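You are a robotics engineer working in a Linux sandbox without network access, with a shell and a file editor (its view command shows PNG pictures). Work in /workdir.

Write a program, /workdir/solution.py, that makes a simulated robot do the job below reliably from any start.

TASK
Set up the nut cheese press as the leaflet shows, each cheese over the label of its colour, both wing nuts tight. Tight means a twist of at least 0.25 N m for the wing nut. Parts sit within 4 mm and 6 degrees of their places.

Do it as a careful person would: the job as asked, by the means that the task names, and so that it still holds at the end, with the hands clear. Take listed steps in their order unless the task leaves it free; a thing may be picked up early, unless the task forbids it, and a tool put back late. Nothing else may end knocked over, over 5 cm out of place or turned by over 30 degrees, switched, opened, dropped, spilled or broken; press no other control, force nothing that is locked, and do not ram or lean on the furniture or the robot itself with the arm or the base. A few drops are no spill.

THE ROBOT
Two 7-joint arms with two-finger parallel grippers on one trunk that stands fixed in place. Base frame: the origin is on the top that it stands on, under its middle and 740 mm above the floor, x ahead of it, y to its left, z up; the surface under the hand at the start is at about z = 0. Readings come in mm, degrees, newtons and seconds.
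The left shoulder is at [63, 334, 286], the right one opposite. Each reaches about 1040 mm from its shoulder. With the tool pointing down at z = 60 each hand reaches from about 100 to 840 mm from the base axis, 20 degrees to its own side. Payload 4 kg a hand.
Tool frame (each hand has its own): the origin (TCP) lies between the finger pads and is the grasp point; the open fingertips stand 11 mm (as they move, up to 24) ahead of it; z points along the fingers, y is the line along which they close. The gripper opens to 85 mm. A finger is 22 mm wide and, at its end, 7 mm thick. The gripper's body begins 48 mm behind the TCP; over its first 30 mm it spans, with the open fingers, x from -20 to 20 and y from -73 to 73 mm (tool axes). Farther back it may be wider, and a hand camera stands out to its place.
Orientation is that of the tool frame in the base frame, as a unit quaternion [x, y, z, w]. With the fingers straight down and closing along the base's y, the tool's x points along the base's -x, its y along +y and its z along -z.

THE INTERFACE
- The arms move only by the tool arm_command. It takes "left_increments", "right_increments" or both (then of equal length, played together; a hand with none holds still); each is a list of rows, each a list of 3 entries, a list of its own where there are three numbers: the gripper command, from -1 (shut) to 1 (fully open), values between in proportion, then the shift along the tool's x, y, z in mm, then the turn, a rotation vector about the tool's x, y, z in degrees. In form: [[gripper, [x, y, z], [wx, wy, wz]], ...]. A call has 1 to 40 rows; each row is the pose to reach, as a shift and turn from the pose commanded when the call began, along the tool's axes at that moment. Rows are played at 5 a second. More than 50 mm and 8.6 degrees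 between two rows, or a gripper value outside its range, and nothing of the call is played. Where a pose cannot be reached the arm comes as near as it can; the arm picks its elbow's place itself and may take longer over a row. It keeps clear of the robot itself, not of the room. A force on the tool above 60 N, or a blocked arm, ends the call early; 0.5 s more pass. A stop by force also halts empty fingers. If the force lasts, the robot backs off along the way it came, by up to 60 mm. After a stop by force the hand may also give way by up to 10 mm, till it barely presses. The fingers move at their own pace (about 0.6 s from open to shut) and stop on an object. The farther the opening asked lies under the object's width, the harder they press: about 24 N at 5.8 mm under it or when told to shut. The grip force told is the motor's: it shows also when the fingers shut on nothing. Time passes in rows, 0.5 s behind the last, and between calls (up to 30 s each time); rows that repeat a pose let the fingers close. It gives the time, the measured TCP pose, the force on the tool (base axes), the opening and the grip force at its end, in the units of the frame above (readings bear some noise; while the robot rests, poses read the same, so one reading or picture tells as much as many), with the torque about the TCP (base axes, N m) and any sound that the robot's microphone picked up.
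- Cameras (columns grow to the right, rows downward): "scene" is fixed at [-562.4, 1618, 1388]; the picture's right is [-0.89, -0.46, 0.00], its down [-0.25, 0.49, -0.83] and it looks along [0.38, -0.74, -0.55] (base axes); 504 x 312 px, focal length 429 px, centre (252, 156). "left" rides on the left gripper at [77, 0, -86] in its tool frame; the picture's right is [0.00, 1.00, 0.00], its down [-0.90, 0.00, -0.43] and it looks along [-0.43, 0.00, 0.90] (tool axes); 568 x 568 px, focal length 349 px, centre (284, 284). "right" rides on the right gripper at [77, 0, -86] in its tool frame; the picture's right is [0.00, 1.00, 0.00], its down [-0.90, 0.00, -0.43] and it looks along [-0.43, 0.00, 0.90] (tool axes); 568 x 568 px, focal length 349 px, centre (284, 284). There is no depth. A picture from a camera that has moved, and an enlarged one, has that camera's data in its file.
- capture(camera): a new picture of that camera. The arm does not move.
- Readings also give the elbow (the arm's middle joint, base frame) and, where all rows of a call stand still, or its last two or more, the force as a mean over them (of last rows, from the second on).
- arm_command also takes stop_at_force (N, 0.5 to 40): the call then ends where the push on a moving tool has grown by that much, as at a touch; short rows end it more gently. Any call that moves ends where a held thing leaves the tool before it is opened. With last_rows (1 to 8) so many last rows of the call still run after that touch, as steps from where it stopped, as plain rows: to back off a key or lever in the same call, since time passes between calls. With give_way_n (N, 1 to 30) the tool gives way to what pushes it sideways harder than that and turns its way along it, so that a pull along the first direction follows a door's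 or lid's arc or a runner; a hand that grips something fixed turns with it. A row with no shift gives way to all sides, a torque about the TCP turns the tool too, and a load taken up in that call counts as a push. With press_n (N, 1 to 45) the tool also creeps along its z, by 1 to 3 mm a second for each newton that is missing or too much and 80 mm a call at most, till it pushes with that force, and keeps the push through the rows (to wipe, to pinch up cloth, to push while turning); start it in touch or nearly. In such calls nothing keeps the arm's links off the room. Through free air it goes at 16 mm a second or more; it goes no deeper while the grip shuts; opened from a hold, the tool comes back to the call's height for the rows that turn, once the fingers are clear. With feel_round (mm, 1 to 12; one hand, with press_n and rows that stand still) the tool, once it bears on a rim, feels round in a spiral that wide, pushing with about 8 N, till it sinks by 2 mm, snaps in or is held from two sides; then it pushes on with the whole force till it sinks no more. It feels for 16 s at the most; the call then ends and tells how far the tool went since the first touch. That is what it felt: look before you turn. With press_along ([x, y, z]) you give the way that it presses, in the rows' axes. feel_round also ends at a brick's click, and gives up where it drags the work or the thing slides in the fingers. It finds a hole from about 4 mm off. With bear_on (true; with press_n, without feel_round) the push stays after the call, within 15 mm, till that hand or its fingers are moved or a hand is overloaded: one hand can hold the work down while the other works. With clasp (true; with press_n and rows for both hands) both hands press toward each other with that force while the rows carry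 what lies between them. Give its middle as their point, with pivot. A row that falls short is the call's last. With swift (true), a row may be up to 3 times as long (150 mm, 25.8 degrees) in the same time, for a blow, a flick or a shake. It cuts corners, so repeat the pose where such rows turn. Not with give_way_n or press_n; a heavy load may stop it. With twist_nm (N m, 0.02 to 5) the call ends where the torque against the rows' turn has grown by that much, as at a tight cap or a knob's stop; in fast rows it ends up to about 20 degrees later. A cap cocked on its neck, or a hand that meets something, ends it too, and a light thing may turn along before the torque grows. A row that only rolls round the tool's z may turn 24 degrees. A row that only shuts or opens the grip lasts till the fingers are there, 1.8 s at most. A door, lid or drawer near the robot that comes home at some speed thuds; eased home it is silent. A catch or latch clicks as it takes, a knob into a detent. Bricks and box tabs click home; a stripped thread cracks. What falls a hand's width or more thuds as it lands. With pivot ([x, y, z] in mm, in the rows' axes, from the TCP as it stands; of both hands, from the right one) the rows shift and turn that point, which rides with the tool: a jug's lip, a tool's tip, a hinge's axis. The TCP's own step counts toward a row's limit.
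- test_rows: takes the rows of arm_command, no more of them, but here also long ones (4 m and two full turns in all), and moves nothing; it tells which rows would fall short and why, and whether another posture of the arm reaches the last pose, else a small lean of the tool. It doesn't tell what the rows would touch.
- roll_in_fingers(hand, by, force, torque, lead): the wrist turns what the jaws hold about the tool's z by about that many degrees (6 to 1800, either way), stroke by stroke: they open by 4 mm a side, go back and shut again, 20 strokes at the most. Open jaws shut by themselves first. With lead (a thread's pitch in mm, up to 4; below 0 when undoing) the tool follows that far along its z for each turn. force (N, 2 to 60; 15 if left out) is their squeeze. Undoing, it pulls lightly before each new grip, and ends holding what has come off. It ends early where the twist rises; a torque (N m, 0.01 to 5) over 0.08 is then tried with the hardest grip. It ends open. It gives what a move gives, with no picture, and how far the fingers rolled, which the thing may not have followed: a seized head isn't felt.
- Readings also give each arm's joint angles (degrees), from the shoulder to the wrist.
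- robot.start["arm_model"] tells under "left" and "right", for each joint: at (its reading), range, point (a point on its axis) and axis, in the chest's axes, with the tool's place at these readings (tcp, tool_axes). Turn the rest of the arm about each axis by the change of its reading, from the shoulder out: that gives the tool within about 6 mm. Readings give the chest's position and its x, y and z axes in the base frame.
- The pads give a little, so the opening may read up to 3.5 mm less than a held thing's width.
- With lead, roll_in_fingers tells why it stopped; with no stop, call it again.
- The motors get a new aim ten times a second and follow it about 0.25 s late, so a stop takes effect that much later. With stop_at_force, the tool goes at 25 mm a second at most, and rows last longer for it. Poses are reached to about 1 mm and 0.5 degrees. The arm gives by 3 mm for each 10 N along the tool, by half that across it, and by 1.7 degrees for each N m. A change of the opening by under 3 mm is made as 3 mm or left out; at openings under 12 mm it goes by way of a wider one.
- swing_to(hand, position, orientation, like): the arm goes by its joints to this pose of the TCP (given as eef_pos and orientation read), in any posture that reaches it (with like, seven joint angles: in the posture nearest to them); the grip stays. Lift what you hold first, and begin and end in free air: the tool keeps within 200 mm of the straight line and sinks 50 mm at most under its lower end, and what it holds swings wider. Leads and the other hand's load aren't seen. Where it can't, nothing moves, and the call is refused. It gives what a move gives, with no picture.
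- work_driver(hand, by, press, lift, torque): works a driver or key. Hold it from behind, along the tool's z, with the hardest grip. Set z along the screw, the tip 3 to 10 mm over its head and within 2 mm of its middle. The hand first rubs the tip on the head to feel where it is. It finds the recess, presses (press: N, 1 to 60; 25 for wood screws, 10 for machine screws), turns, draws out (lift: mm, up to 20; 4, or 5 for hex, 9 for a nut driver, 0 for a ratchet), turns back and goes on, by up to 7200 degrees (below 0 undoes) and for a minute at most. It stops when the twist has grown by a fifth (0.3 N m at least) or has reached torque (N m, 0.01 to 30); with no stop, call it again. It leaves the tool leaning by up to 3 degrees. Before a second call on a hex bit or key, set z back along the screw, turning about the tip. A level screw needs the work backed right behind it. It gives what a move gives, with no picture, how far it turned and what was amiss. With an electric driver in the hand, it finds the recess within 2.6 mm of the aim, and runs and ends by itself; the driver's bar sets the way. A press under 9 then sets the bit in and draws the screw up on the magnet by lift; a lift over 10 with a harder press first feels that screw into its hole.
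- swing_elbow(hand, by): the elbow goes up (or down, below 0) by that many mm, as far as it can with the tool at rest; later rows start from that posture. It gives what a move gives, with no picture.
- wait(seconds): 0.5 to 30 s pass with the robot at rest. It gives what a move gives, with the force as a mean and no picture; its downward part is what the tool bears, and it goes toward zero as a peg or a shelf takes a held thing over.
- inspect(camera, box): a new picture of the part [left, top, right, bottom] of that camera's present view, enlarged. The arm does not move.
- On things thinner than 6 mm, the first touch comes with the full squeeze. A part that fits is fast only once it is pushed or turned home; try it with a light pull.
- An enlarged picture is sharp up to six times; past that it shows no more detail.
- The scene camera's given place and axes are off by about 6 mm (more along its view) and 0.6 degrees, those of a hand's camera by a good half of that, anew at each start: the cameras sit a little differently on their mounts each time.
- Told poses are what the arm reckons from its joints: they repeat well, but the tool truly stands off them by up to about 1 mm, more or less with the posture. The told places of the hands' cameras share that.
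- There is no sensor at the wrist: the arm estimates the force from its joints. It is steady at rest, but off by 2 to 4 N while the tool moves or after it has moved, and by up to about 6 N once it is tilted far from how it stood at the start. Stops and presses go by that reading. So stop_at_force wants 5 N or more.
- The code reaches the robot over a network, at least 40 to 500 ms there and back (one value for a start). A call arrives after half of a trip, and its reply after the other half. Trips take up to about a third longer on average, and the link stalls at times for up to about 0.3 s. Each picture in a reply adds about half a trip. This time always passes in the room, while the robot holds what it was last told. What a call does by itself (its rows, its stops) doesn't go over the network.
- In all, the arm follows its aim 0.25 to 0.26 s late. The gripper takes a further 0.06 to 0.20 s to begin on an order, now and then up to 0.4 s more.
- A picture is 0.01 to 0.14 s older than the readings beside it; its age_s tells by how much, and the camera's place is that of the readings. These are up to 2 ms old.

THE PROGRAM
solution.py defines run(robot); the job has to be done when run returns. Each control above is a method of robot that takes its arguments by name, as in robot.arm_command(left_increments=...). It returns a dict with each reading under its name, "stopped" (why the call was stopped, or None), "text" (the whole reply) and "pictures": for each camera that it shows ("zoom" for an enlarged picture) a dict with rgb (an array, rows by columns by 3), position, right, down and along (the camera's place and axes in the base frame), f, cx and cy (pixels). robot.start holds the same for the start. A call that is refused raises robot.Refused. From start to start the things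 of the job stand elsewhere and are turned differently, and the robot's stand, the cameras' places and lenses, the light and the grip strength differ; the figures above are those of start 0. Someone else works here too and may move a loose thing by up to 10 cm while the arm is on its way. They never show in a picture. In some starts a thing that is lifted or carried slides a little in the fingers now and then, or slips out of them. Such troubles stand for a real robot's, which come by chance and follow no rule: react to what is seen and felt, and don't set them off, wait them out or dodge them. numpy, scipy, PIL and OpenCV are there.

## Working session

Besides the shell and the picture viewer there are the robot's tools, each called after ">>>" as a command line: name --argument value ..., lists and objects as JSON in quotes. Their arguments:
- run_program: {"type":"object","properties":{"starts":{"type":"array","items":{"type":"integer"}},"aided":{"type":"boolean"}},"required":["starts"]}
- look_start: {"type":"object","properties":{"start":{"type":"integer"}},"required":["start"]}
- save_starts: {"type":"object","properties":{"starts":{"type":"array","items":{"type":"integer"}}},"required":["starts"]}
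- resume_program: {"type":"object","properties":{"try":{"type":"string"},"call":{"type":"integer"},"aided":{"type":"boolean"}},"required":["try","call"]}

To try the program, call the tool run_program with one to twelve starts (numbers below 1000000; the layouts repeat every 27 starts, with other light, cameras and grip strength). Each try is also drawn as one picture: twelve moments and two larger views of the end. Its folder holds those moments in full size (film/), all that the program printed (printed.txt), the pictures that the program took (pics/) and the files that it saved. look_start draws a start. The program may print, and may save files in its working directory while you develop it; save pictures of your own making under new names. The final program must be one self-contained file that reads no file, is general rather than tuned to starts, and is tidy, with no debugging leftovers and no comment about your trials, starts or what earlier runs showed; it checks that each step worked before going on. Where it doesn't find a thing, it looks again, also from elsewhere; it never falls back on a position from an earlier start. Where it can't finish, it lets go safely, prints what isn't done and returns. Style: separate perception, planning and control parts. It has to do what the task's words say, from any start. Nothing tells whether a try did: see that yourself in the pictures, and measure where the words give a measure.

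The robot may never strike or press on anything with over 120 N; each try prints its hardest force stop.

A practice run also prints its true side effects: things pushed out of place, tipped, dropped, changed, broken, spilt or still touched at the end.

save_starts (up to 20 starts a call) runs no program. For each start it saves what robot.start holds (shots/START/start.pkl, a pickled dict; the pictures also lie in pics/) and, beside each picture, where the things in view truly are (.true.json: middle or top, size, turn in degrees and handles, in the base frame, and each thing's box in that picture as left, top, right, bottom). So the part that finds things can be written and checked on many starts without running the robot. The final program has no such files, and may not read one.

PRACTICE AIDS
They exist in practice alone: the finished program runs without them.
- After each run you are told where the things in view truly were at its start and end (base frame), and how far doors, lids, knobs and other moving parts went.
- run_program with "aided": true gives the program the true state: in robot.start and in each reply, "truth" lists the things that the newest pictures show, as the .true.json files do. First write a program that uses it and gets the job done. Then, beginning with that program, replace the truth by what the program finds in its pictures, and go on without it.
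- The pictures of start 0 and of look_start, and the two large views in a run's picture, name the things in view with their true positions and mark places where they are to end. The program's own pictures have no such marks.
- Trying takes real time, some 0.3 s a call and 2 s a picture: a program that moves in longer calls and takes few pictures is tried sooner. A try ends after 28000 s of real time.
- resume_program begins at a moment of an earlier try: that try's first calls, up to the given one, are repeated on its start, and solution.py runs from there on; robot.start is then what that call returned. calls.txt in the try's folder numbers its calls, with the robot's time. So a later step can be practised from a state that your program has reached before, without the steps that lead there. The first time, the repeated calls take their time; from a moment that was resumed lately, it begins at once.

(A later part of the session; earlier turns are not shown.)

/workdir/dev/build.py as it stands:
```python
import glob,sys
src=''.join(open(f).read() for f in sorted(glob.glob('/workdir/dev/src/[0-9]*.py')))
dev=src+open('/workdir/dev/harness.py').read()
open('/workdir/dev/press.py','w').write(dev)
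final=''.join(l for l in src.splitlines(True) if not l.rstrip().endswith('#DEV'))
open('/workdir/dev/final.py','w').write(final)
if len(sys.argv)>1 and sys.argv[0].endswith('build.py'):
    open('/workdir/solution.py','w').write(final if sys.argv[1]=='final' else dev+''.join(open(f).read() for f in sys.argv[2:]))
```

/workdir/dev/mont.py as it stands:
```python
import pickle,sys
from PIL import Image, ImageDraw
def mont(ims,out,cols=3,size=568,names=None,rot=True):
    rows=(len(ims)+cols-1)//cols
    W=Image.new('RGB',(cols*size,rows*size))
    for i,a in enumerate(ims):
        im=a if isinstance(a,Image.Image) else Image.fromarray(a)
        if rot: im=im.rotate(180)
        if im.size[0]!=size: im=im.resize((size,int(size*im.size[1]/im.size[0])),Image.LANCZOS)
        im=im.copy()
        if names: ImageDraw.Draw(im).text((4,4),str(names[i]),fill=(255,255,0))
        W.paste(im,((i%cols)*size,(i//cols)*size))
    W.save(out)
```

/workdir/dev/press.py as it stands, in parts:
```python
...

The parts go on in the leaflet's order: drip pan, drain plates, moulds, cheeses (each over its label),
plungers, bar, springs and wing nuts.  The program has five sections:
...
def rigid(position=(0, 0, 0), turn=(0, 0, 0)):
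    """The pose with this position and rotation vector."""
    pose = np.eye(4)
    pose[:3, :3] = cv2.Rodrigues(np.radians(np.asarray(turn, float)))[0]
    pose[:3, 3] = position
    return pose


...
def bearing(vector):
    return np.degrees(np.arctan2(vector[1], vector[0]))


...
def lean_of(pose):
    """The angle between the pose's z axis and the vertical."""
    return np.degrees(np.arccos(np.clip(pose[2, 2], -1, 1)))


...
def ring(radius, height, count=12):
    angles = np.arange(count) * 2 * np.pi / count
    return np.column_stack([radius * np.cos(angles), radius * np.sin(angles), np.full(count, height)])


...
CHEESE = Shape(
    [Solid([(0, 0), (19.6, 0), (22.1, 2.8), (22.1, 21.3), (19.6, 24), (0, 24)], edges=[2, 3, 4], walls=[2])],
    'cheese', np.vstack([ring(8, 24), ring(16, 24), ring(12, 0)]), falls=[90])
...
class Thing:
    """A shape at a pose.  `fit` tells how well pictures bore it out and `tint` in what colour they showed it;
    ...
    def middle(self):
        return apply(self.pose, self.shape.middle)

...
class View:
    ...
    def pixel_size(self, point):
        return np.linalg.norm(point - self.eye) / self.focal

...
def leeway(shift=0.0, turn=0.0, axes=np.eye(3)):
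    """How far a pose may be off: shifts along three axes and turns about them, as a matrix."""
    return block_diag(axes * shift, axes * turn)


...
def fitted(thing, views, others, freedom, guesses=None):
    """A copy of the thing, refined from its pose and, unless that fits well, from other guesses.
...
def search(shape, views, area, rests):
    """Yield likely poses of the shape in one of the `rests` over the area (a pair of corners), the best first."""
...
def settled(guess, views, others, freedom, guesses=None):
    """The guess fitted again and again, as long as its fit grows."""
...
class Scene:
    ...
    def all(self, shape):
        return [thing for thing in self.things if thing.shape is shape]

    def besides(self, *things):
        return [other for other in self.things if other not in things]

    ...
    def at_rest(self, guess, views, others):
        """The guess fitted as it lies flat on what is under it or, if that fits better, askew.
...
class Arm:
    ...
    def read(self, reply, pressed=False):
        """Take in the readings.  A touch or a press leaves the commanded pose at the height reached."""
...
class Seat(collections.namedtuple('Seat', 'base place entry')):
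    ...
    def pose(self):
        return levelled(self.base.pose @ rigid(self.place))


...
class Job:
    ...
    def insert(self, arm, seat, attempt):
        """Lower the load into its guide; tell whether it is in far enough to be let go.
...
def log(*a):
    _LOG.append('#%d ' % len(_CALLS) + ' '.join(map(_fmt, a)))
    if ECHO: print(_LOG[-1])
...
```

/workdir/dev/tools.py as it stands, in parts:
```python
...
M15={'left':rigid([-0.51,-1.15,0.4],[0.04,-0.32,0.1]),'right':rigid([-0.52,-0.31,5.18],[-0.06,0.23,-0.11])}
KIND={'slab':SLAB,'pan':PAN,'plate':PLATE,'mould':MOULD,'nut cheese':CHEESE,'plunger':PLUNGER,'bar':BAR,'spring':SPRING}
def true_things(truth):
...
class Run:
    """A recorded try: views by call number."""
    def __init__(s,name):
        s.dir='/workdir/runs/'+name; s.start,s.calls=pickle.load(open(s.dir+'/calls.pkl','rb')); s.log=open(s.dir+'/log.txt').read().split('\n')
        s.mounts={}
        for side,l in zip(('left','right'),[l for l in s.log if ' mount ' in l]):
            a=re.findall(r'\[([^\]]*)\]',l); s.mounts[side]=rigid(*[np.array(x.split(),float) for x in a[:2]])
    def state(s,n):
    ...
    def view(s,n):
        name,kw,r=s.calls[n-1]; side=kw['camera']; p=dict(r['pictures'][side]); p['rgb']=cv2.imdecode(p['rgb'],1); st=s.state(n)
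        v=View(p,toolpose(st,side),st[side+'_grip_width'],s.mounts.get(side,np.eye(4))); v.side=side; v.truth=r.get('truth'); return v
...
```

View /tmp/m.png

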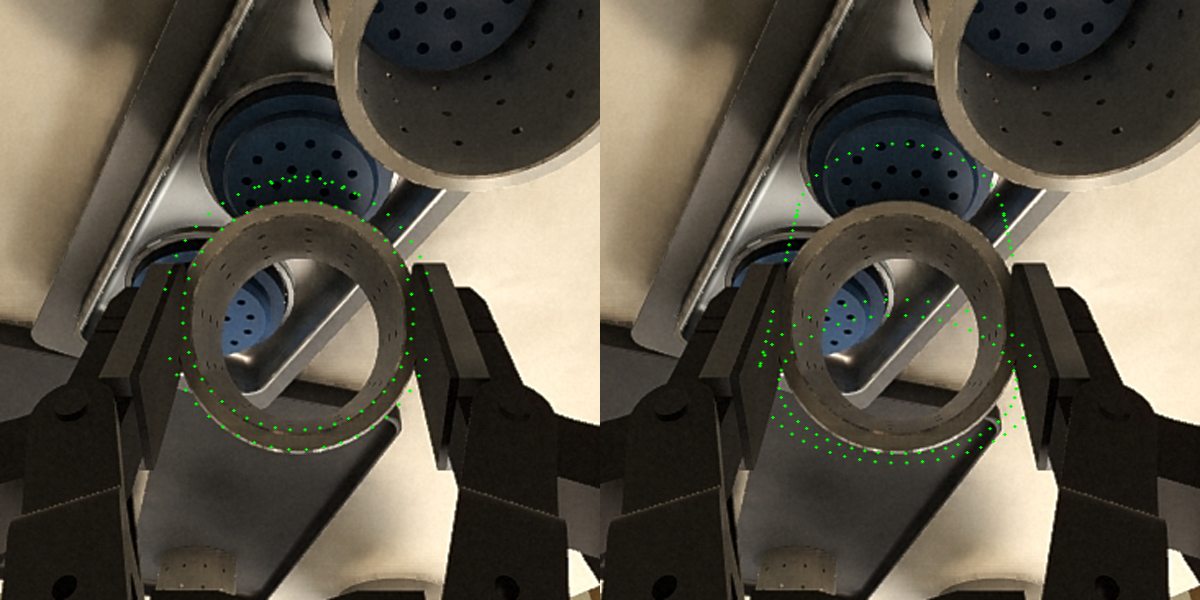

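```bash
cd /workdir; cat > /tmp/h6.py <<'E'
import sys,copy; sys.path.insert(0,'/workdir/dev')
from tools import *
r=Run('037_start107')
def desp(v,P,mm):
    if not mm: return v
    k=2*round(mm/2/v.pixel_size(P))+1; w=copy.copy(v)
    sm=cv2.GaussianBlur(cv2.morphologyEx(v.rgb,cv2.MORPH_CLOSE,cv2.getStructuringElement(cv2.MORPH_ELLIPSE,(k,k))),(0,0),.7)
    w.slopes=[cv2.Sobel(sm,-1,dx,1-dx,scale=1/8) for dx in (1,0)]; return w
P=np.array([377.5,-78,81])
groups=[(112,),(114,),(116,),(114,116),(118,),(120,),(112,114,116,118,120),(129,),(131,133),(135,137),(139,),(141,),(147,149),(151,153),(155,),(161,),(164,167),(169,172),(174,),(129,131,133,135,137,139,141)]
ims=[]
for g in groups:
    sc=r.scene(g[-1]); part=min(sc.all(CHEESE),key=lambda t:np.linalg.norm(t.middle-P)); oth=[o for o in sc.besides(part) if np.linalg.norm(o.middle-P)<150]
    out=''
    for mm in (0,3):
        vs=[desp(r.view(n),P,mm) for n in g]
        t=Thing('c',CHEESE,rigid(P-CHEESE.middle))
        slants=[(0,0,-s,*a) for a in ring(18,0,6) for s in (0,-6)]
        s=settled(t,vs,oth,leeway(3,9),slants)
        out+=' | %.2f %s lean %2.0f dir %4.0f'%(s.fit,s.middle.round(1),lean_of(s.pose),bearing(s.pose[:3,2]))
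    print('%-32s'%(g,),out)
E
time python /tmp/h6.py
```

```text
(112,)                            | 0.61 [377.  -78.   80.6] lean 25 dir -136 | 0.59 [377.3 -77.7  81.3] lean 26 dir -136
(114,)                            | 0.61 [377.2 -77.7  81.5] lean 26 dir -137 | 0.60 [377.  -77.5  81.5] lean 26 dir -136
(116,)                            | 0.68 [376.9 -78.9  80.4] lean 23 dir -137 | 0.68 [377.  -79.1  80.6] lean 24 dir -138
(114, 116)                        | 0.65 [376.6 -78.4  79.8] lean 25 dir -136 | 0.61 [376.6 -78.5  79.8] lean 25 dir -136
(118,)                            | 0.61 [375.8 -81.2  84.7] lean 12 dir  -83 | 0.59 [375.9 -81.3  85.3] lean 21 dir -146
(120,)                            | 0.65 [376.6 -79.6  82.1] lean 21 dir -142 | 0.58 [375.2 -83.8  88. ] lean 20 dir -156
(112, 114, 116, 118, 120)         | 0.64 [376.8 -78.3  80.2] lean 25 dir -135 | 0.56 [376.8 -78.4  80.1] lean 25 dir -136
(129,)                            | 0.62 [376.5 -82.7  83.8] lean 12 dir -116 | 0.54 [375.9 -81.4  81.8] lean 26 dir -141
(131, 133)                        | 0.67 [376.1 -79.1  77.4] lean 30 dir -134 | 0.65 [376.1 -79.   77.2] lean 31 dir -134
(135, 137)                        | 0.64 [376.6 -79.7  83.7] lean 20 dir -109 | 0.61 [376.1 -78.7  77.9] lean 25 dir -146
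(139,)                            | 0.65 [372. -82.  84.] lean 18 dir  -97 | 0.58 [372.3 -83.   84.7] lean 15 dir -108
(141,)                            | 0.60 [375.6 -81.2  81.7] lean 26 dir -135 | 0.50 [375.4 -82.9  84.2] lean  7 dir  102
(147, 149)                        | 0.64 [375.1 -78.2  78.1] lean 34 dir -131 | 0.61 [375.2 -78.4  77.9] lean 34 dir -132
(151, 153)                        | 0.66 [375.5 -77.9  78.2] lean 24 dir -139 | 0.61 [375.5 -78.   78.4] lean 25 dir -140
(155,)                            | 0.61 [377.5 -75.9  92.8] lean 24 dir   98 | 0.61 [376.  -72.7  96.7] lean 13 dir   82
(161,)                            | 0.64 [380.4 -82.4  88. ] lean 14 dir  -56 | 0.60 [381.7 -83.4  90.2] lean 12 dir  -76
(164, 167)                        | 0.61 [375.7 -79.   78.7] lean 32 dir -134 | 0.58 [375.2 -78.3  77.9] lean 34 dir -131
(169, 172)                        | 0.61 [373.4 -77.8  83.1] lean 23 dir -152 | 0.61 [374.9 -78.6  77.9] lean 33 dir -132
(174,)                            | 0.63 [369.4 -74.8  89.6] lean 17 dir  140 | 0.60 [373.8 -77.6  80.7] lean 33 dir -129
(129, 131, 133, 135, 137, 139, 141)  | 0.66 [376.3 -79.4  77.7] lean 30 dir -135 | 0.61 [376.2 -79.4  77.6] lean 30 dir -136
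real	1m24.829s
user	1m24.002s
sys	0m0.480s
```

```bash
cd /workdir; cat > /tmp/h7.py <<'E'
import sys; sys.path.insert(0,'/workdir/dev')
from tools import *
for d in sorted(glob.glob('/workdir/runs/*/states.pkl')):
    name=d.split('/')[-2]; log=open(d[:-10]+'log.txt').read().split('\n')
    hits=[(int(l.split()[0][1:]),l,p) for p,l in zip(log,log[1:]) if ' follow ' in l and ' fallen ' in p and p.split()[0]==l.split()[0]]
    if not hits: continue
    r=Run(name)
    for n,l,p in hits:
        try: sc=r.scene(n); v=r.view(n)
        except Exception as e: print(name,n,'skip',repr(e)[:40]); continue
        m=np.array(re.search(r'\[([^\]]*)\]',p)[1].split(),float); t=min(sc.things,key=lambda t:np.linalg.norm(t.middle-m))
        if np.linalg.norm(t.middle-m)>1: print(name,n,'no thing'); continue
        if not t.pose.any(): continue
        oth=sc.besides(t); old=sc.at_rest(t,[v],oth); new=fitted(t,[v],oth,leeway((1.5,1.5,.7),3),[])
        key={'cheese':'nut cheese','drip pan':'pan'}.get(t.name,t.name); tr=[x for x in v.truth or [] if key in x['name']]
        tr=min(tr,key=lambda x:np.linalg.norm(t.middle-x['centre'])) if tr else None
        if tr and np.linalg.norm(t.middle-tr['centre'])>30: tr=None
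        f=lambda s:'%.2f/%.2f L%3.0f %s'%(s.fit,s.credit,lean_of(s.pose),(s.middle-(tr['centre'] if tr else t.middle)).round(1))
        print(name,n,t.name[:7],'true',tr and tr['tilt'],'| was',f(t),'| old',f(old),'| stay',f(new))
E
time python /tmp/h7.py
```

```text
020_start40 32 spring true 90 | was 0.48/0.00 L109 [ 0.2 -0.3  0.4] | old 0.42/0.42 L 90 [-0.4 -0.6 -0. ] | stay 0.42/0.36 L109 [-0.7 -1.1  0.6]
024_start54 170 bar true 25 | was 0.76/0.00 L 24 [0.8 1.3 0.6] | old 0.85/0.70 L 25 [0.8 0.8 0.5] | stay 0.85/0.70 L 24 [0.8 0.8 0.6]
025_start2 58 drain p true 29 | was 0.85/0.00 L 29 [-0.2 -0.5  0.3] | old 0.76/0.66 L 28 [-0.1 -0.3 -0.2] | stay 0.75/0.66 L 29 [-0.1 -0.3  0.2]
025_start2 103 mould true 22 | was 0.82/0.00 L 21 [ 0.  -0.1  0.2] | old 0.86/0.86 L 22 [-0.1  0.2  0.2] | stay 0.85/0.85 L 22 [-0.1  0.2  0.2]
025_start25 188 bar true 5 | was 0.90/0.00 L  5 [-1.   0.3 -0.3] | old 0.96/0.73 L  5 [-1.3  0.3 -0.6] | stay 0.96/0.73 L  5 [-1.2  0.3 -0.4]
025_start38 172 bar true 11 | was 0.87/0.00 L 11 [-1.5  0.2 -0.3] | old 0.91/0.78 L  9 [-0.3  0.3  1.2] | stay 0.90/0.78 L 10 [-0.4  0.4  0. ]
025_start38 187 bar true 13 | was 0.87/0.00 L 12 [-0.9  0.8 -0.7] | old 0.89/0.77 L 11 [-0.   0.6  1.2] | stay 0.88/0.76 L 11 [-0.2  0.7 -0.3]
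025_start5 37 drip pa true 9 | was 0.73/0.00 L  8 [-0.4  0.8 -2.6] | old 0.80/0.80 L  9 [-0.6  0.6 -0.1] | stay 0.78/0.78 L  9 [-0.7  0.8 -1.6]
033_start8 7 drip pa true 18 | was 0.72/0.00 L 18 [ 0.1  0.4 -0.7] | old 0.73/0.70 L 18 [ 0.2  0.6 -1.2] | stay 0.73/0.70 L 19 [ 0.2  0.6 -0.8]
035_start25 23 spring true None | was 0.74/0.00 L  5 [0. 0. 0.] | old 0.08/0.08 L  0 [-2.2  1.1 40.6] | stay 0.71/0.51 L  5 [ 0.3 -0.1 -0.1]
037_start100 169 bar true None | was 0.86/0.00 L  5 [0. 0. 0.] | old 0.90/0.79 L  6 [-0.4  0.5  0.2] | stay 0.90/0.69 L  5 [-0.1  0.5  0. ]
037_start107 118 cheese true None | was 0.55/0.00 L 15 [0. 0. 0.] | old 0.54/0.51 L  0 [-1.6 -6.3  8.6] | stay 0.45/0.39 L 15 [-0.1 -1.2  0.7]
037_start107 139 cheese true None | was 0.39/0.00 L 20 [0. 0. 0.] | old 0.49/0.46 L  0 [-5.2 -5.6  8.5] | stay 0.55/0.44 L 18 [-1.  -0.2 -0.1]
037_start107 155 cheese true None | was 0.39/0.00 L 26 [0. 0. 0.] | old 0.50/0.47 L  0 [1.2 5.4 8.2] | stay 0.48/0.45 L 27 [0.1 0.7 0.4]
037_start107 190 cheese true None | was 0.39/0.00 L 26 [0. 0. 0.] | old 0.49/0.46 L  0 [0.7 4.5 8.5] | stay 0.48/0.45 L 26 [0.1 0.8 0.5]
037_start107 207 cheese true None | was 0.39/0.00 L 19 [0. 0. 0.] | old 0.60/0.56 L 20 [2.3 3.7 0.7] | stay 0.50/0.47 L 18 [ 0.3  1.  -0.2]
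037_start107 231 cheese true None | was 0.32/0.00 L 20 [0. 0. 0.] | old 0.70/0.60 L 16 [-0.9  2.2  2.4] | stay 0.68/0.58 L 20 [-0.8  0.5  0.4]
037_start107 233 cheese true None | was 0.32/0.00 L 16 [0. 0. 0.] | old 0.50/0.47 L  0 [2.3 4.2 8.5] | stay 0.70/0.60 L 15 [ 0.5  0.1 -0.1]
037_start107 248 cheese true None | was 0.32/0.00 L 20 [0. 0. 0.] | old 0.44/0.42 L  0 [ 1.7  7.6 11.4] | stay 0.70/0.59 L 20 [-0.1  0.3  0.4]
037_start107 265 cheese true None | was 0.40/0.00 L 16 [0. 0. 0.] | old 0.69/0.60 L 18 [0.4 0.2 1.8] | stay 0.69/0.58 L 18 [-0.1 -0.4  0.5]
037_start108 173 bar true None | was 0.77/0.00 L 24 [0. 0. 0.] | old 0.84/0.69 L 24 [ 0.3 -0.4  0.4] | stay 0.84/0.70 L 24 [ 0.2 -0.4  0.1]
037_start111 140 cheese true None | was 0.78/0.00 L 17 [0. 0. 0.] | old 0.74/0.71 L 17 [ 0.6 -0.3 -0.3] | stay 0.74/0.70 L 17 [ 0.6 -0.3 -0.1]
real	0m32.290s
user	0m34.153s
sys	0m0.541s
```

```bash
cd /workdir; wc -l dev/src/*.py; cat dev/src/7_job.py
```

```text
   95 dev/src/1_geometry.py
  229 dev/src/2_shapes.py
  261 dev/src/3_perception.py
  351 dev/src/4_search.py
  305 dev/src/5_planning.py
  139 dev/src/6_control.py
  508 dev/src/7_job.py
 1888 total


# =========================================================================================== job

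class PressMoved(Mishap):
    """The press has to be found anew."""


class GiveUp(Exception):
    """The job cannot be finished."""


class Seat(collections.namedtuple('Seat', 'base place entry')):
    """Where a part goes: the part that it is aligned with, its place in that part's frame, and how far above
    that place it first meets its guide."""

    @property
    def pose(self):
        return levelled(self.base.pose @ rigid(self.place))


# Stances from which each hand surveys its side of the counter, further ones for what those don't show,
# the areas that it searches, and what it is to find there.
SURVEYS = {'left': [(450, -10, 280, 0, 0, 10), (270, -20, 200, 0, 0, -10), (410, 280, 265, 90, 0, 0),
                    (385, 290, 200, 170, 0, 0), (350, 280, 135, 250, 0, 0)],
           'right': [(420, -340, 265, 70, 0, 0), (420, -360, 265, 170, 0, 0), (380, -330, 195, 270, 0, 0),
                     (340, -320, 135, 200, 0, 0)]}
SECOND_LOOKS = {'left': [(440, 380, 220, 200, 0, 0), (450, 170, 220, 120, 0, 0), (420, -40, 250, 60, 0, 0),
                         (260, 40, 230, 20, 0, 0)],
                'right': [(450, -440, 200, 150, 0, 0), (450, -220, 200, 230, 0, 0), (430, 0, 250, 290, 0, 0),
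                          (260, -90, 230, 330, 0, 0)]}
AREAS = {'left': [(170, -180), (560, 480)], 'right': [(170, -570), (600, 200)]}
PARTS = {'left': [('drip pan', PAN, 1), ('slab', SLAB, 1), ('drain plate', PLATE, 3), ('mould', MOULD, 3)],
         'right': [('bar', BAR, 1), ('plunger', PLUNGER, 3), ('cheese', CHEESE, 3), ('spring', SPRING, 2),
                   ('wing nut', NUT, 2)]}

# Before a part goes on a rod it is held to one side, so that the camera sees the rod's end.
ASIDE = {BAR: (0, 34, 0), SPRING: (-8, 12, -8), NUT: (-8, 14, -8)}
NUT_START, PITCH = 153.7, 1.25
TWIST, PROOF_TWIST = 0.45, 0.35     # N m: to tighten a nut with, and to try it with afterwards


class Job:
    def __init__(self, robot):
        self.left, self.right = Arm(robot, 'left'), Arm(robot, 'right')
        self.scene = Scene()
        self.labels, self.tight = None, []

    @property
    def slab(self):
        return self.scene.press[0]

    # ---- getting about

    def travel(self, arm, goal, opening=None):
        """Take the hand and its load to the goal."""
        other = self.right if arm is self.left else self.left
        if abs(other.pose[1, 3] - goal[1, 3]) < 280 and abs(other.pose[1, 3]) < 370:
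            self.park(other)
        if not arm.load:
            arm.unwind()
        opening = arm.opening if opening is None else opening
        extra = apply(inverse(arm.hold), arm.load.shape.skin) if arm.load else hand_points(round(opening))
        route = plan_route(self.scene.terrain(arm.load), arm.side, arm.aim, goal,
                           np.vstack([hand_points(round(arm.width)), extra]), arm.load is not None)
        stopped = arm.play(route, [arm.opening] * min(2, len(route) - 1) + [opening] * max(1, len(route) - 2))
        if stopped or (arm.load and not arm.holding):
            raise Mishap(stopped or f'the {arm.load.name} slipped out')
        if np.linalg.norm((arm.pose - goal)[:3, 3]) > 12:
            raise Mishap('the arm has fallen short')
        arm.raise_elbow()

    def look_from(self, arm, poses):
        """Views from the poses, or from as near to them as the hand gets."""
        views = []
        for pose in poses:
            try:
                self.travel(arm, pose, 85)
            except Mishap as mishap:
                self.recover(mishap)
            views.append(arm.look())
        return views

    def park(self, arm):
        yaw = np.clip(arm.yaw, 60, 300)
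        self.travel(arm, hand_pose((420, 380 * np.sign(SHOULDERS[arm.side][1]), 230, yaw, 0, 0)))

    def arm_for(self, thing):
        """The arm whose side the thing belongs to, unless it lies too far over on the other."""
        on_the_left = any(shape is thing.shape for _, shape, _ in PARTS['left'])
        return self.left if thing.middle[1] > (-150 if on_the_left else 170) else self.right

    # ---- finding things

    def survey(self):
        """Find all the parts and read the labels."""
        middle_views = []
        for arm, shapes in ((self.left, (PLATE, MOULD)), (self.right, (CHEESE, PLUNGER))):
            area, views = AREAS[arm.side], self.look_from(arm, map(hand_pose, SURVEYS[arm.side]))
            arm.mount = calibrate(views[-4:], shapes, area)
            for view in views:
                view.set_mount(arm.mount)
            middle_views = middle_views or views[:2]
            self.scene.add_tray(views, (370, 300 * np.sign(SHOULDERS[arm.side][1])) + np.array([[-90], [90]]),
                                with_rails=arm is self.right)
            for thorough in (False, True):
                missing = [name for name, shape, count in PARTS[arm.side] if not self.scene.discover(
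                    name, shape, count, views + middle_views * (shape is SPRING), area, thorough)]
                if missing and not thorough:
                    views = views[-2:] + self.look_from(arm, map(hand_pose, SECOND_LOOKS[arm.side]))
            if missing:
                raise GiveUp(f'I cannot find every {missing[0]}')
        self.scene.press = self.scene.all(SLAB)
        self.labels = read_labels(self.slab, middle_views[1:], [])
        if self.labels is None:
            fronts = [hand_pose((*self.slab.middle[:2] - (75, aside), 190, 20, 0, -10)) for aside in (-50, 50)]
            self.labels = read_labels(self.slab, self.look_from(self.left, fronts), self.scene.besides(self.slab))
        log('labels', self.labels, [t.tint for t in self.scene.all(CHEESE)])  #DEV
        if self.labels is None:
            raise GiveUp('I cannot read the labels')

    def outlooks(self, thing):
        """Views in which to search for a thing, each set with the area to search; from near at first, then all over."""
        for height, reach in ((150, 120), (250, 240)):
            arm = self.arm_for(thing)
            poses = viewpoints(self.scene.terrain(), arm.side, thing.middle, thing.middle[2] / 3 + height, arm.yaw)
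            if poses:
                yield self.look_from(arm, poses), thing.middle[:2] + np.array([[-reach], [reach]])
        for arm in sorted((self.left, self.right), key=lambda arm: arm is not self.arm_for(thing)):
            for stance in SECOND_LOOKS[arm.side]:
                poses = viewpoints(self.scene.terrain(), arm.side, stance[:2], stance[2], arm.yaw)
                if poses:
                    yield self.look_from(arm, poses), stance[:2] + np.array([[-160], [160]])

    def relocate(self, thing, seat=None):
        """Look for a thing that is not where it was; tell whether it turns out to sit on the seat."""
        for views, area in self.outlooks(thing):
            if seat and self.scene.sits(thing, seat.pose, views):
                return True
            if self.scene.seek(thing, views, area):
                return False
        raise GiveUp(f'I have lost the {thing.name}')

    def sight_rods(self, arm):
        """Correct the place and the turn of the press from a near view of each rod's end."""
        def over(rod):
            return hand_pose((*apply(self.slab.pose, (rod, 0, ROD_TOP + 40)), np.clip(arm.yaw, 90, 270), 0, 0))

        for _ in range(2):
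            if all(self.scene.follow_rod(*self.look_from(arm, [over(rod)])) for rod in RODS[::-1]):
                break
            self.relocate(self.slab)

    def sight(self, seat, part, view):
        """Correct the place of the seat from a picture of it; a long part in the hand hides too much for fine work.

        The part that bears the seat has some play, so the aim is drawn a little toward its due place on the slab.
        """
        if part.shape in ASIDE and self.scene.follow_rod(view):
            return
        slab_seen = self.scene.follow(self.slab, [view], trust=3 * (part.shape in (PAN, BAR)))
        due = seat.pose
        if seat.base is not self.slab and self.scene.follow(seat.base, [view]):
            pull = 0.7 * slab_seen * (due - seat.pose)[:3, 3]
            self.scene.move(self.slab, shifted(self.slab.pose, unit(pull) * min(np.linalg.norm(pull), 0.8)))
        elif not slab_seen:
            raise PressMoved('the press is not where it was')

    # ---- taking and placing

    def take(self, arm, part, grip, destinations):
        """Grasp the part so that it can be let go at one of the destinations; tell whether there is room for that."""
        sought = []
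        for _ in range(4):
            terrain = ROOM if part in self.scene.press else self.scene.terrain(part)
            tool = plan_grasp(terrain, arm.side, part, grip, destinations, arm.yaw)
            if tool is None:
                return False
            hold, before = inverse(part.pose) @ tool, part.middle
            self.travel(arm, shifted(tool, max(60, part.shape.radius) * UP), grip.approach)
            view = arm.look()
            if not self.scene.follow(part, [view]):
                raise (PressMoved if part in self.scene.press else Mishap)(f'the {part.name} is not where it was')
            strays = [stray for stray in self.scene.strays(view) if stray not in sought]
            for stray in strays:
                self.relocate(stray)
            sought += strays
            if not strays and np.linalg.norm(part.middle - before) < 3:
                break
        else:
            raise Mishap('things do not stay in their places')
        tool = part.pose @ hold
        gap = (tool - arm.pose)[:3, 3]
        arm.play(arm.line(nudged(arm.aim, gap + 26 * UP, turn_of(tool @ inverse(arm.pose))[2] * UP)))
        gap = (tool - arm.pose)[:3, 3]
        if arm.lower(-gap[2], gap[:2], step=5) and arm.pose[2, 3] > tool[2, 3] + 2:
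            raise Mishap(f'the fingers met something at the {part.name}')
        if not arm.close_on(part, grip):
            raise Mishap(f'the fingers missed the {part.name}')
        return True

    def look_at_load(self, arm):
        """See how the load sits in the fingers.  Returns the view."""
        part, view = arm.load, arm.look()
        if not arm.holding:
            raise Mishap(f'the {part.name} slipped out')
        seen = as_held(part, view, self.scene.besides(part))
        log('held', part.name, seen.fit, arm.pose[:3, :3].T @ (seen.middle - part.middle), turn_of(inverse(part.pose) @ seen.pose), truth_gap(seen))  #DEV
        if seen.fit < 0.3:
            raise Mishap(f'I cannot make out the {part.name} in the fingers')
        part.fit = seen.fit
        if seen.fit > GOOD_FIT:
            part.pose, arm.hold = seen.pose, inverse(seen.pose) @ arm.pose
        return view

    def carry(self, arm, seat):
        """Bring the load upright over its seat, and look at both."""
        part = arm.load
        for _ in range(3 if part.shape in ASIDE else 2):
            destination, yaw = self.release_pose(arm, part, seat), arm.yaw
            if part.shape is NUT:
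                yaw = bearing(destination[:3, 3] - SHOULDERS[arm.side]) + 270
            tool = plan_release(self.scene.terrain(part), arm.side, part.shape, arm.grip, destination, arm.hold, yaw)
            if tool is None:
                raise Mishap(f'the {part.name} cannot be set down as it is held')
            above = seat.pose[2, 3] + seat.entry + CLEARANCE - destination[2, 3]
            self.travel(arm, shifted(tool @ rigid(ASIDE.get(part.shape, (0, 0, 0))), above * UP))
            self.sight(seat, part, self.look_at_load(arm))
            if lean_of(part.pose) < (1.2 if part.shape is BAR else 2.5):
                break

    @staticmethod
    def release_pose(arm, part, seat):
        """Where the part is let go: one that goes into a mould when the fingers are just over the rim, a nut
        turned so that the wrist is free to go on by half a turn."""
        if part.shape is NUT:
            return rigid(seat.pose[:3, 3], (bearing(seat.pose[:3, 3] - SHOULDERS[arm.side]) + 90) * UP)
        if seat.base.shape is MOULD:
            grip = GRIPS[part.shape]
            tips = apply(arm.hold, hand_points(round(grip.width)))[:, 2].min() if arm.load else grip.tips[0]
            return shifted(seat.pose, max(0, seat.entry - tips + 1.5) * UP)
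        return seat.pose

    def align(self, arm, seat):
        """Bring the load from over its seat to just above the guide."""
        part = arm.load
        turn = wrapped(bearing(seat.pose[:3, 0]) - bearing(part.pose[:3, 0]), 180) * (part.shape in (PAN, BAR))
        for above in (CLEARANCE, 5)[part.shape not in ASIDE:]:
            gap = (seat.pose - part.pose)[:3, 3] + (seat.entry + above) * UP
            arm.play(arm.line(nudged(arm.aim, gap, turn * UP), 20))
            turn = 0
        log('entry', (seat.pose - part.pose)[:3, 3], wrapped(bearing(seat.pose[:3, 0]) - bearing(part.pose[:3, 0]), 180))  #DEV

    @staticmethod
    def sink(arm, goal, step):
        """Lower the load gently to a pose right under it.  Returns by how much it has stopped short."""
        gap = (goal - arm.load.pose)[:3, 3]
        arm.lower(-gap[2], gap[:2], step)
        log('seat', arm.load.name, (goal - arm.load.pose)[:3, 3], arm.force)  #DEV
        return (arm.load.pose - goal)[2, 3]

    def insert(self, arm, seat, attempt):
        """Lower the load into its guide; tell whether it is in far enough to be let go.

        If it stops short it may have been pushed up in the fingers, so it is looked at and lowered once more.
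        """
        part, tolerance = arm.load, min(4, seat.entry / 2.4)

        def is_down():
            return (part.pose - self.release_pose(arm, part, seat))[2, 3] <= tolerance

        def depth():
            return seat.entry - (part.pose - seat.pose)[2, 3]

        for retry in range(2):
            goal = self.release_pose(arm, part, seat)
            self.sink(arm, shifted(goal, -2 * np.allclose(goal, seat.pose) * UP), 5 if seat.entry > 20 else 3)
            if not is_down() and not retry:
                self.look_at_load(arm)
            if is_down() or depth() < 3:
                break
        if not is_down() and attempt and part.shape is not CHEESE:
            arm.feel_in(10)
        return is_down() or depth() > 12

    def thread_bar(self, arm, seat, attempt):
        """Work the bar down the rods, keeping it level; tell whether it is far enough down to be let go.

        If an end stays on top of its rod, the next attempt is aimed a little to one side, turning about the other.
        """
        bar, goal, reach = arm.load, shifted(seat.pose, (seat.entry - 10) * UP), 3
        for _ in range(4):
            if self.sink(arm, goal, 4) > 4:
                arm.feel_in(8, reach)
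            self.look_at_load(arm)
            low, high = sorted(apply(bar.pose, grid(RODS, [0], [0])), key=lambda end: end[2])
            log('ends', low[2], high[2])  #DEV
            if not BAR_SEAT + 4 < high[2] < ROD_TOP - 5:
                break
            arm.play(arm.line(nudged(arm.aim, 0, righting(bar.pose), apply(inverse(arm.hold), BAR.middle))))
            goal, reach = shifted(bar.pose, (BAR_SEAT - 2 - bar.pose[2, 3]) * UP), 1.5
        if low[2] < ROD_TOP - 5 <= high[2]:
            turn = 0.45 * (attempt + 1) * (-1) ** attempt
            self.scene.move(self.slab, nudged(self.slab.pose, 0, turn * UP, apply(inverse(self.slab.pose), low)))
        return high[2] < ROD_TOP - 12

    def start_nut(self, arm, seat, attempt):
        """Set the nut on its rod and give it half a turn; tell whether the thread has taken."""
        self.sink(arm, shifted(seat.pose, -2 * UP), 3)
        if attempt > 1:
            arm.feel_in(8)
        turns = [nudged(arm.aim, 0, -turn * UP, inverse(arm.hold)[:3, 3]) for turn in np.linspace(7.5, 180, 24)]
        arm.play(turns, press_n=5, twist_nm=TWIST)
        return arm.tug()

    def put(self, arm, seat):
        """Put the load on its seat and let go.  One that does not show plainly in the fingers gets one attempt."""
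        part = arm.load
        engage = {BAR: self.thread_bar, NUT: self.start_nut}.get(part.shape, self.insert)
        for attempt in range(4):
            self.carry(arm, seat)
            self.align(arm, seat)
            if engage(arm, seat, attempt):
                return arm.let_go()
            if part.fit < GOOD_FIT:
                break
        raise Mishap(f'the {part.name} does not go on')

    def set_aside(self, arm, spots=None):
        """Stand the load on one of the spots, or on a free place nearby."""
        part, terrain = arm.load, self.scene.terrain(arm.load)
        for lift, spot in itertools.product((0, 4, 10), spots or free_spots(terrain, part)):
            tool = plan_release(terrain, arm.side, part.shape, arm.grip, shifted(spot, lift * UP), arm.hold, arm.yaw)
            if tool is not None:
                self.travel(arm, shifted(tool, CLEARANCE * UP))
                arm.lower(CLEARANCE + 3)
                return arm.let_go()
        raise Mishap(f'I find no place for the {part.name}')

    def back_off(self, arm):
        """After a mishap: get the hand free and empty."""
        if arm.holding and arm.load not in self.scene.press:
            with contextlib.suppress(Mishap):
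                return self.set_aside(arm)
            if arm.holding:
                arm.lower(arm.load.pose[2, 3])
        if arm.load:
            arm.let_go(30)
        else:
            arm.play(arm.line(shifted(arm.aim, 30 * UP), 15))

    def shift_aside(self, part):
        """Move a part to a free place; tell whether the fingers have room for that."""
        arm = self.arm_for(part)
        try:
            for part.pose, grip, spots in makeshifts(self.scene, arm.side, part):
                if self.take(arm, part, grip, spots):
                    self.look_at_load(arm)
                    self.set_aside(arm, spots)
                    return True
            return False
        except Mishap as mishap:
            self.recover(mishap)
            self.relocate(part)
            return True

    def make_room(self, part, seat):
        """Deal with a part that cannot be taken as it has to be held: if it would be but for its loose
        neighbours, move one of those, and else the part itself."""
        arm, neighbours = self.arm_for(part), self.scene.neighbours(part)
        alone, goals = self.scene.terrain(part, *neighbours), [self.release_pose(arm, part, seat)]
        hemmed_in = (not tipped(part)
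                     and plan_grasp(alone, arm.side, part, GRIPS[part.shape], goals, arm.yaw) is not None)
        if not any(map(self.shift_aside, [*neighbours, part] if hemmed_in else [part, *neighbours])):
            raise Mishap(f'the fingers have no room at the {part.name}')

    def attempt(self, part, seat, again):
        """One go at getting the part on its seat; tell whether it sits there.

        After a go that failed the part has to be looked for, and a long one may have pushed the press.
        """
        if again and self.relocate(part, part.shape is not NUT and seat):
            return True
        arm = self.arm_for(part)
        if part.shape is BAR or (again and part.shape is PAN):
            self.sight_rods(arm)
        if tipped(part) or not self.take(arm, part, GRIPS[part.shape], [self.release_pose(arm, part, seat)]):
            self.make_room(part, seat)
            return False
        self.put(arm, seat)
        return part.shape is NUT or self.scene.sits(part, seat.pose, [arm.look()])

    def install(self, part, seat):
        """Get the part on its seat, whatever befalls it on the way."""
        log('=====', part.name)  #DEV
        for attempt in range(10):
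            try:
                if self.attempt(part, seat, again=attempt > 0):
                    part.pose = part.pose if part.shape is NUT else seat.pose
                    return self.scene.press.append(part)
            except Mishap as mishap:
                self.recover(mishap)
        raise GiveUp(f'the {part.name} will not go into its place')

    def recover(self, mishap):
        print('Trying again:', mishap)
        log('MISHAP', mishap)  #DEV
        for arm in (self.left, self.right):
            if arm.load or arm.pose[2, 3] < 200:
                self.back_off(arm)
        if isinstance(mishap, PressMoved):
            self.relocate(self.slab)

    def install_each(self, shape, seats):
        """Fill the seats, each with the nearest loose part of the shape.  Returns the parts."""
        for seat in seats:
            loose = [thing for thing in self.scene.all(shape) if thing not in self.scene.press]
            self.install(min(loose, key=lambda thing: np.linalg.norm(thing.middle - seat.pose[:3, 3])), seat)
        return self.scene.press[-len(seats):]

    # ---- the wing nuts

    @staticmethod
    def regrip(arm, nut, turn_back=0, shift=(0, 0, 0)):
        """Open the fingers wider than the wings, turn back, and take hold of the nut again."""
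        arm.load = None
        arm.play([arm.aim] + arm.roll(-turn_back, 15, shift), GRIPS[NUT].release)
        arm.raise_elbow()
        if not arm.close_on(nut, GRIPS[NUT]):
            raise Mishap('the fingers missed the wing nut')

    def screw(self, nut, strokes):
        """Turn a nut down by so many half turns at the most; tell whether it has come tight.

        A hand that is off the rod's axis is dragged across by twice that much in a half turn, which shows
        how to centre it for the next.  A rise of the twist counts only if a slow turn in a fresh grip meets it too.
        """
        arm, drag, tight = self.right, np.zeros(3), False
        nut.pose = levelled(nut.pose)
        if not self.take(arm, nut, GRIPS[NUT], [nut.pose]):
            raise Mishap('the wing nut is out of reach')
        for _ in range(strokes):
            if wrist_turn(arm.aim, arm.side) < 150:
                self.regrip(arm, nut, 180, drag * (0.4, 0.4, 0))
            start, near_seat = arm.pose, nut.pose[2, 3] < NUT_START - 5
            by = min(180, wrist_turn(arm.aim, arm.side) - 90)
            log('nut', nut.pose[:3, 3], bearing(nut.pose[:3, 0]), drag)  #DEV
            resisted = arm.play(arm.roll(by, 7.5 if near_seat else 15, sink=PITCH * by / 360), twist_nm=TWIST)
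            drag = (arm.pose - start)[:3, 3] * (by > 150 and not resisted)
            if resisted:
                self.regrip(arm, nut)
                tight = 'torque' in (arm.play(arm.roll(15, 1.5), twist_nm=PROOF_TWIST) or '')
                if tight:
                    break
        arm.let_go()
        if tight and nut.pose[2, 3] > NUT_START - 3:
            raise Mishap('the wing nut sticks before it is down')
        return tight

    def tighten(self, nuts):
        """Turn the nuts down by turns, so that the bar stays level, till both are tight."""
        for strokes, nut in itertools.product((10, 8, 8, 8, 8), nuts):
            try:
                if nut not in self.tight and self.screw(nut, strokes):
                    self.tight.append(nut)
            except Mishap as mishap:
                self.recover(mishap)
        if len(self.tight) < len(nuts):
            raise GiveUp('a wing nut does not come tight')

    # ---- the leaflet's steps

    def assemble(self):
        self.survey()
        slab, cheeses = self.slab, matched(self.scene.all(CHEESE), self.labels)
        pan, = self.install_each(PAN, [Seat(slab, (0, 0, 19), 4.2)])
        plates = self.install_each(PLATE, [Seat(pan, (x, 0, 4.3), 3.3) for x in SLOTS])
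        moulds = self.install_each(MOULD, [Seat(plate, (0, 0, 8), 6) for plate in plates])
        for cheese, mould in zip(cheeses, moulds):
            self.install(cheese, Seat(mould, (0, 0, 6), 42))
        self.install_each(PLUNGER, [Seat(mould, (0, 0, 30), 18) for mould in moulds])
        self.install_each(BAR, [Seat(slab, (0, 0, BAR_SEAT), ROD_TOP - BAR_SEAT)])
        self.install_each(SPRING, [Seat(slab, (x, 0, 117), ROD_TOP - 117) for x in RODS])
        nuts = self.install_each(NUT, [Seat(slab, (x, 0, NUT_START), ROD_TOP - NUT_START) for x in RODS])
        self.tighten(nuts[::-1])

    def stand_clear(self):
        """Empty both hands, and then take them away from the work."""
        loaded = [arm for arm in (self.left, self.right) if arm.load]
        for step, arms in ((self.back_off, loaded), (self.park, (self.left, self.right))):
            for arm in arms:
                with contextlib.suppress(Mishap):
                    step(arm)

    def undone(self):
        loose = [thing.name for thing in self.scene.besides(*self.scene.press)] if self.labels is not None else ['all']
        return f'parts not in place: {", ".join(loose) or "none"}; wing nuts not tight: {2 - len(self.tight)}'


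def run(robot):
    job = Job(robot)
    try:
        job.assemble()
        print('The press is set up, with both wing nuts tight.')
    except (GiveUp, Mishap) as reason:
        print(f'Not done, as {reason} ({job.undone()})')
    finally:
        job.stand_clear()
```

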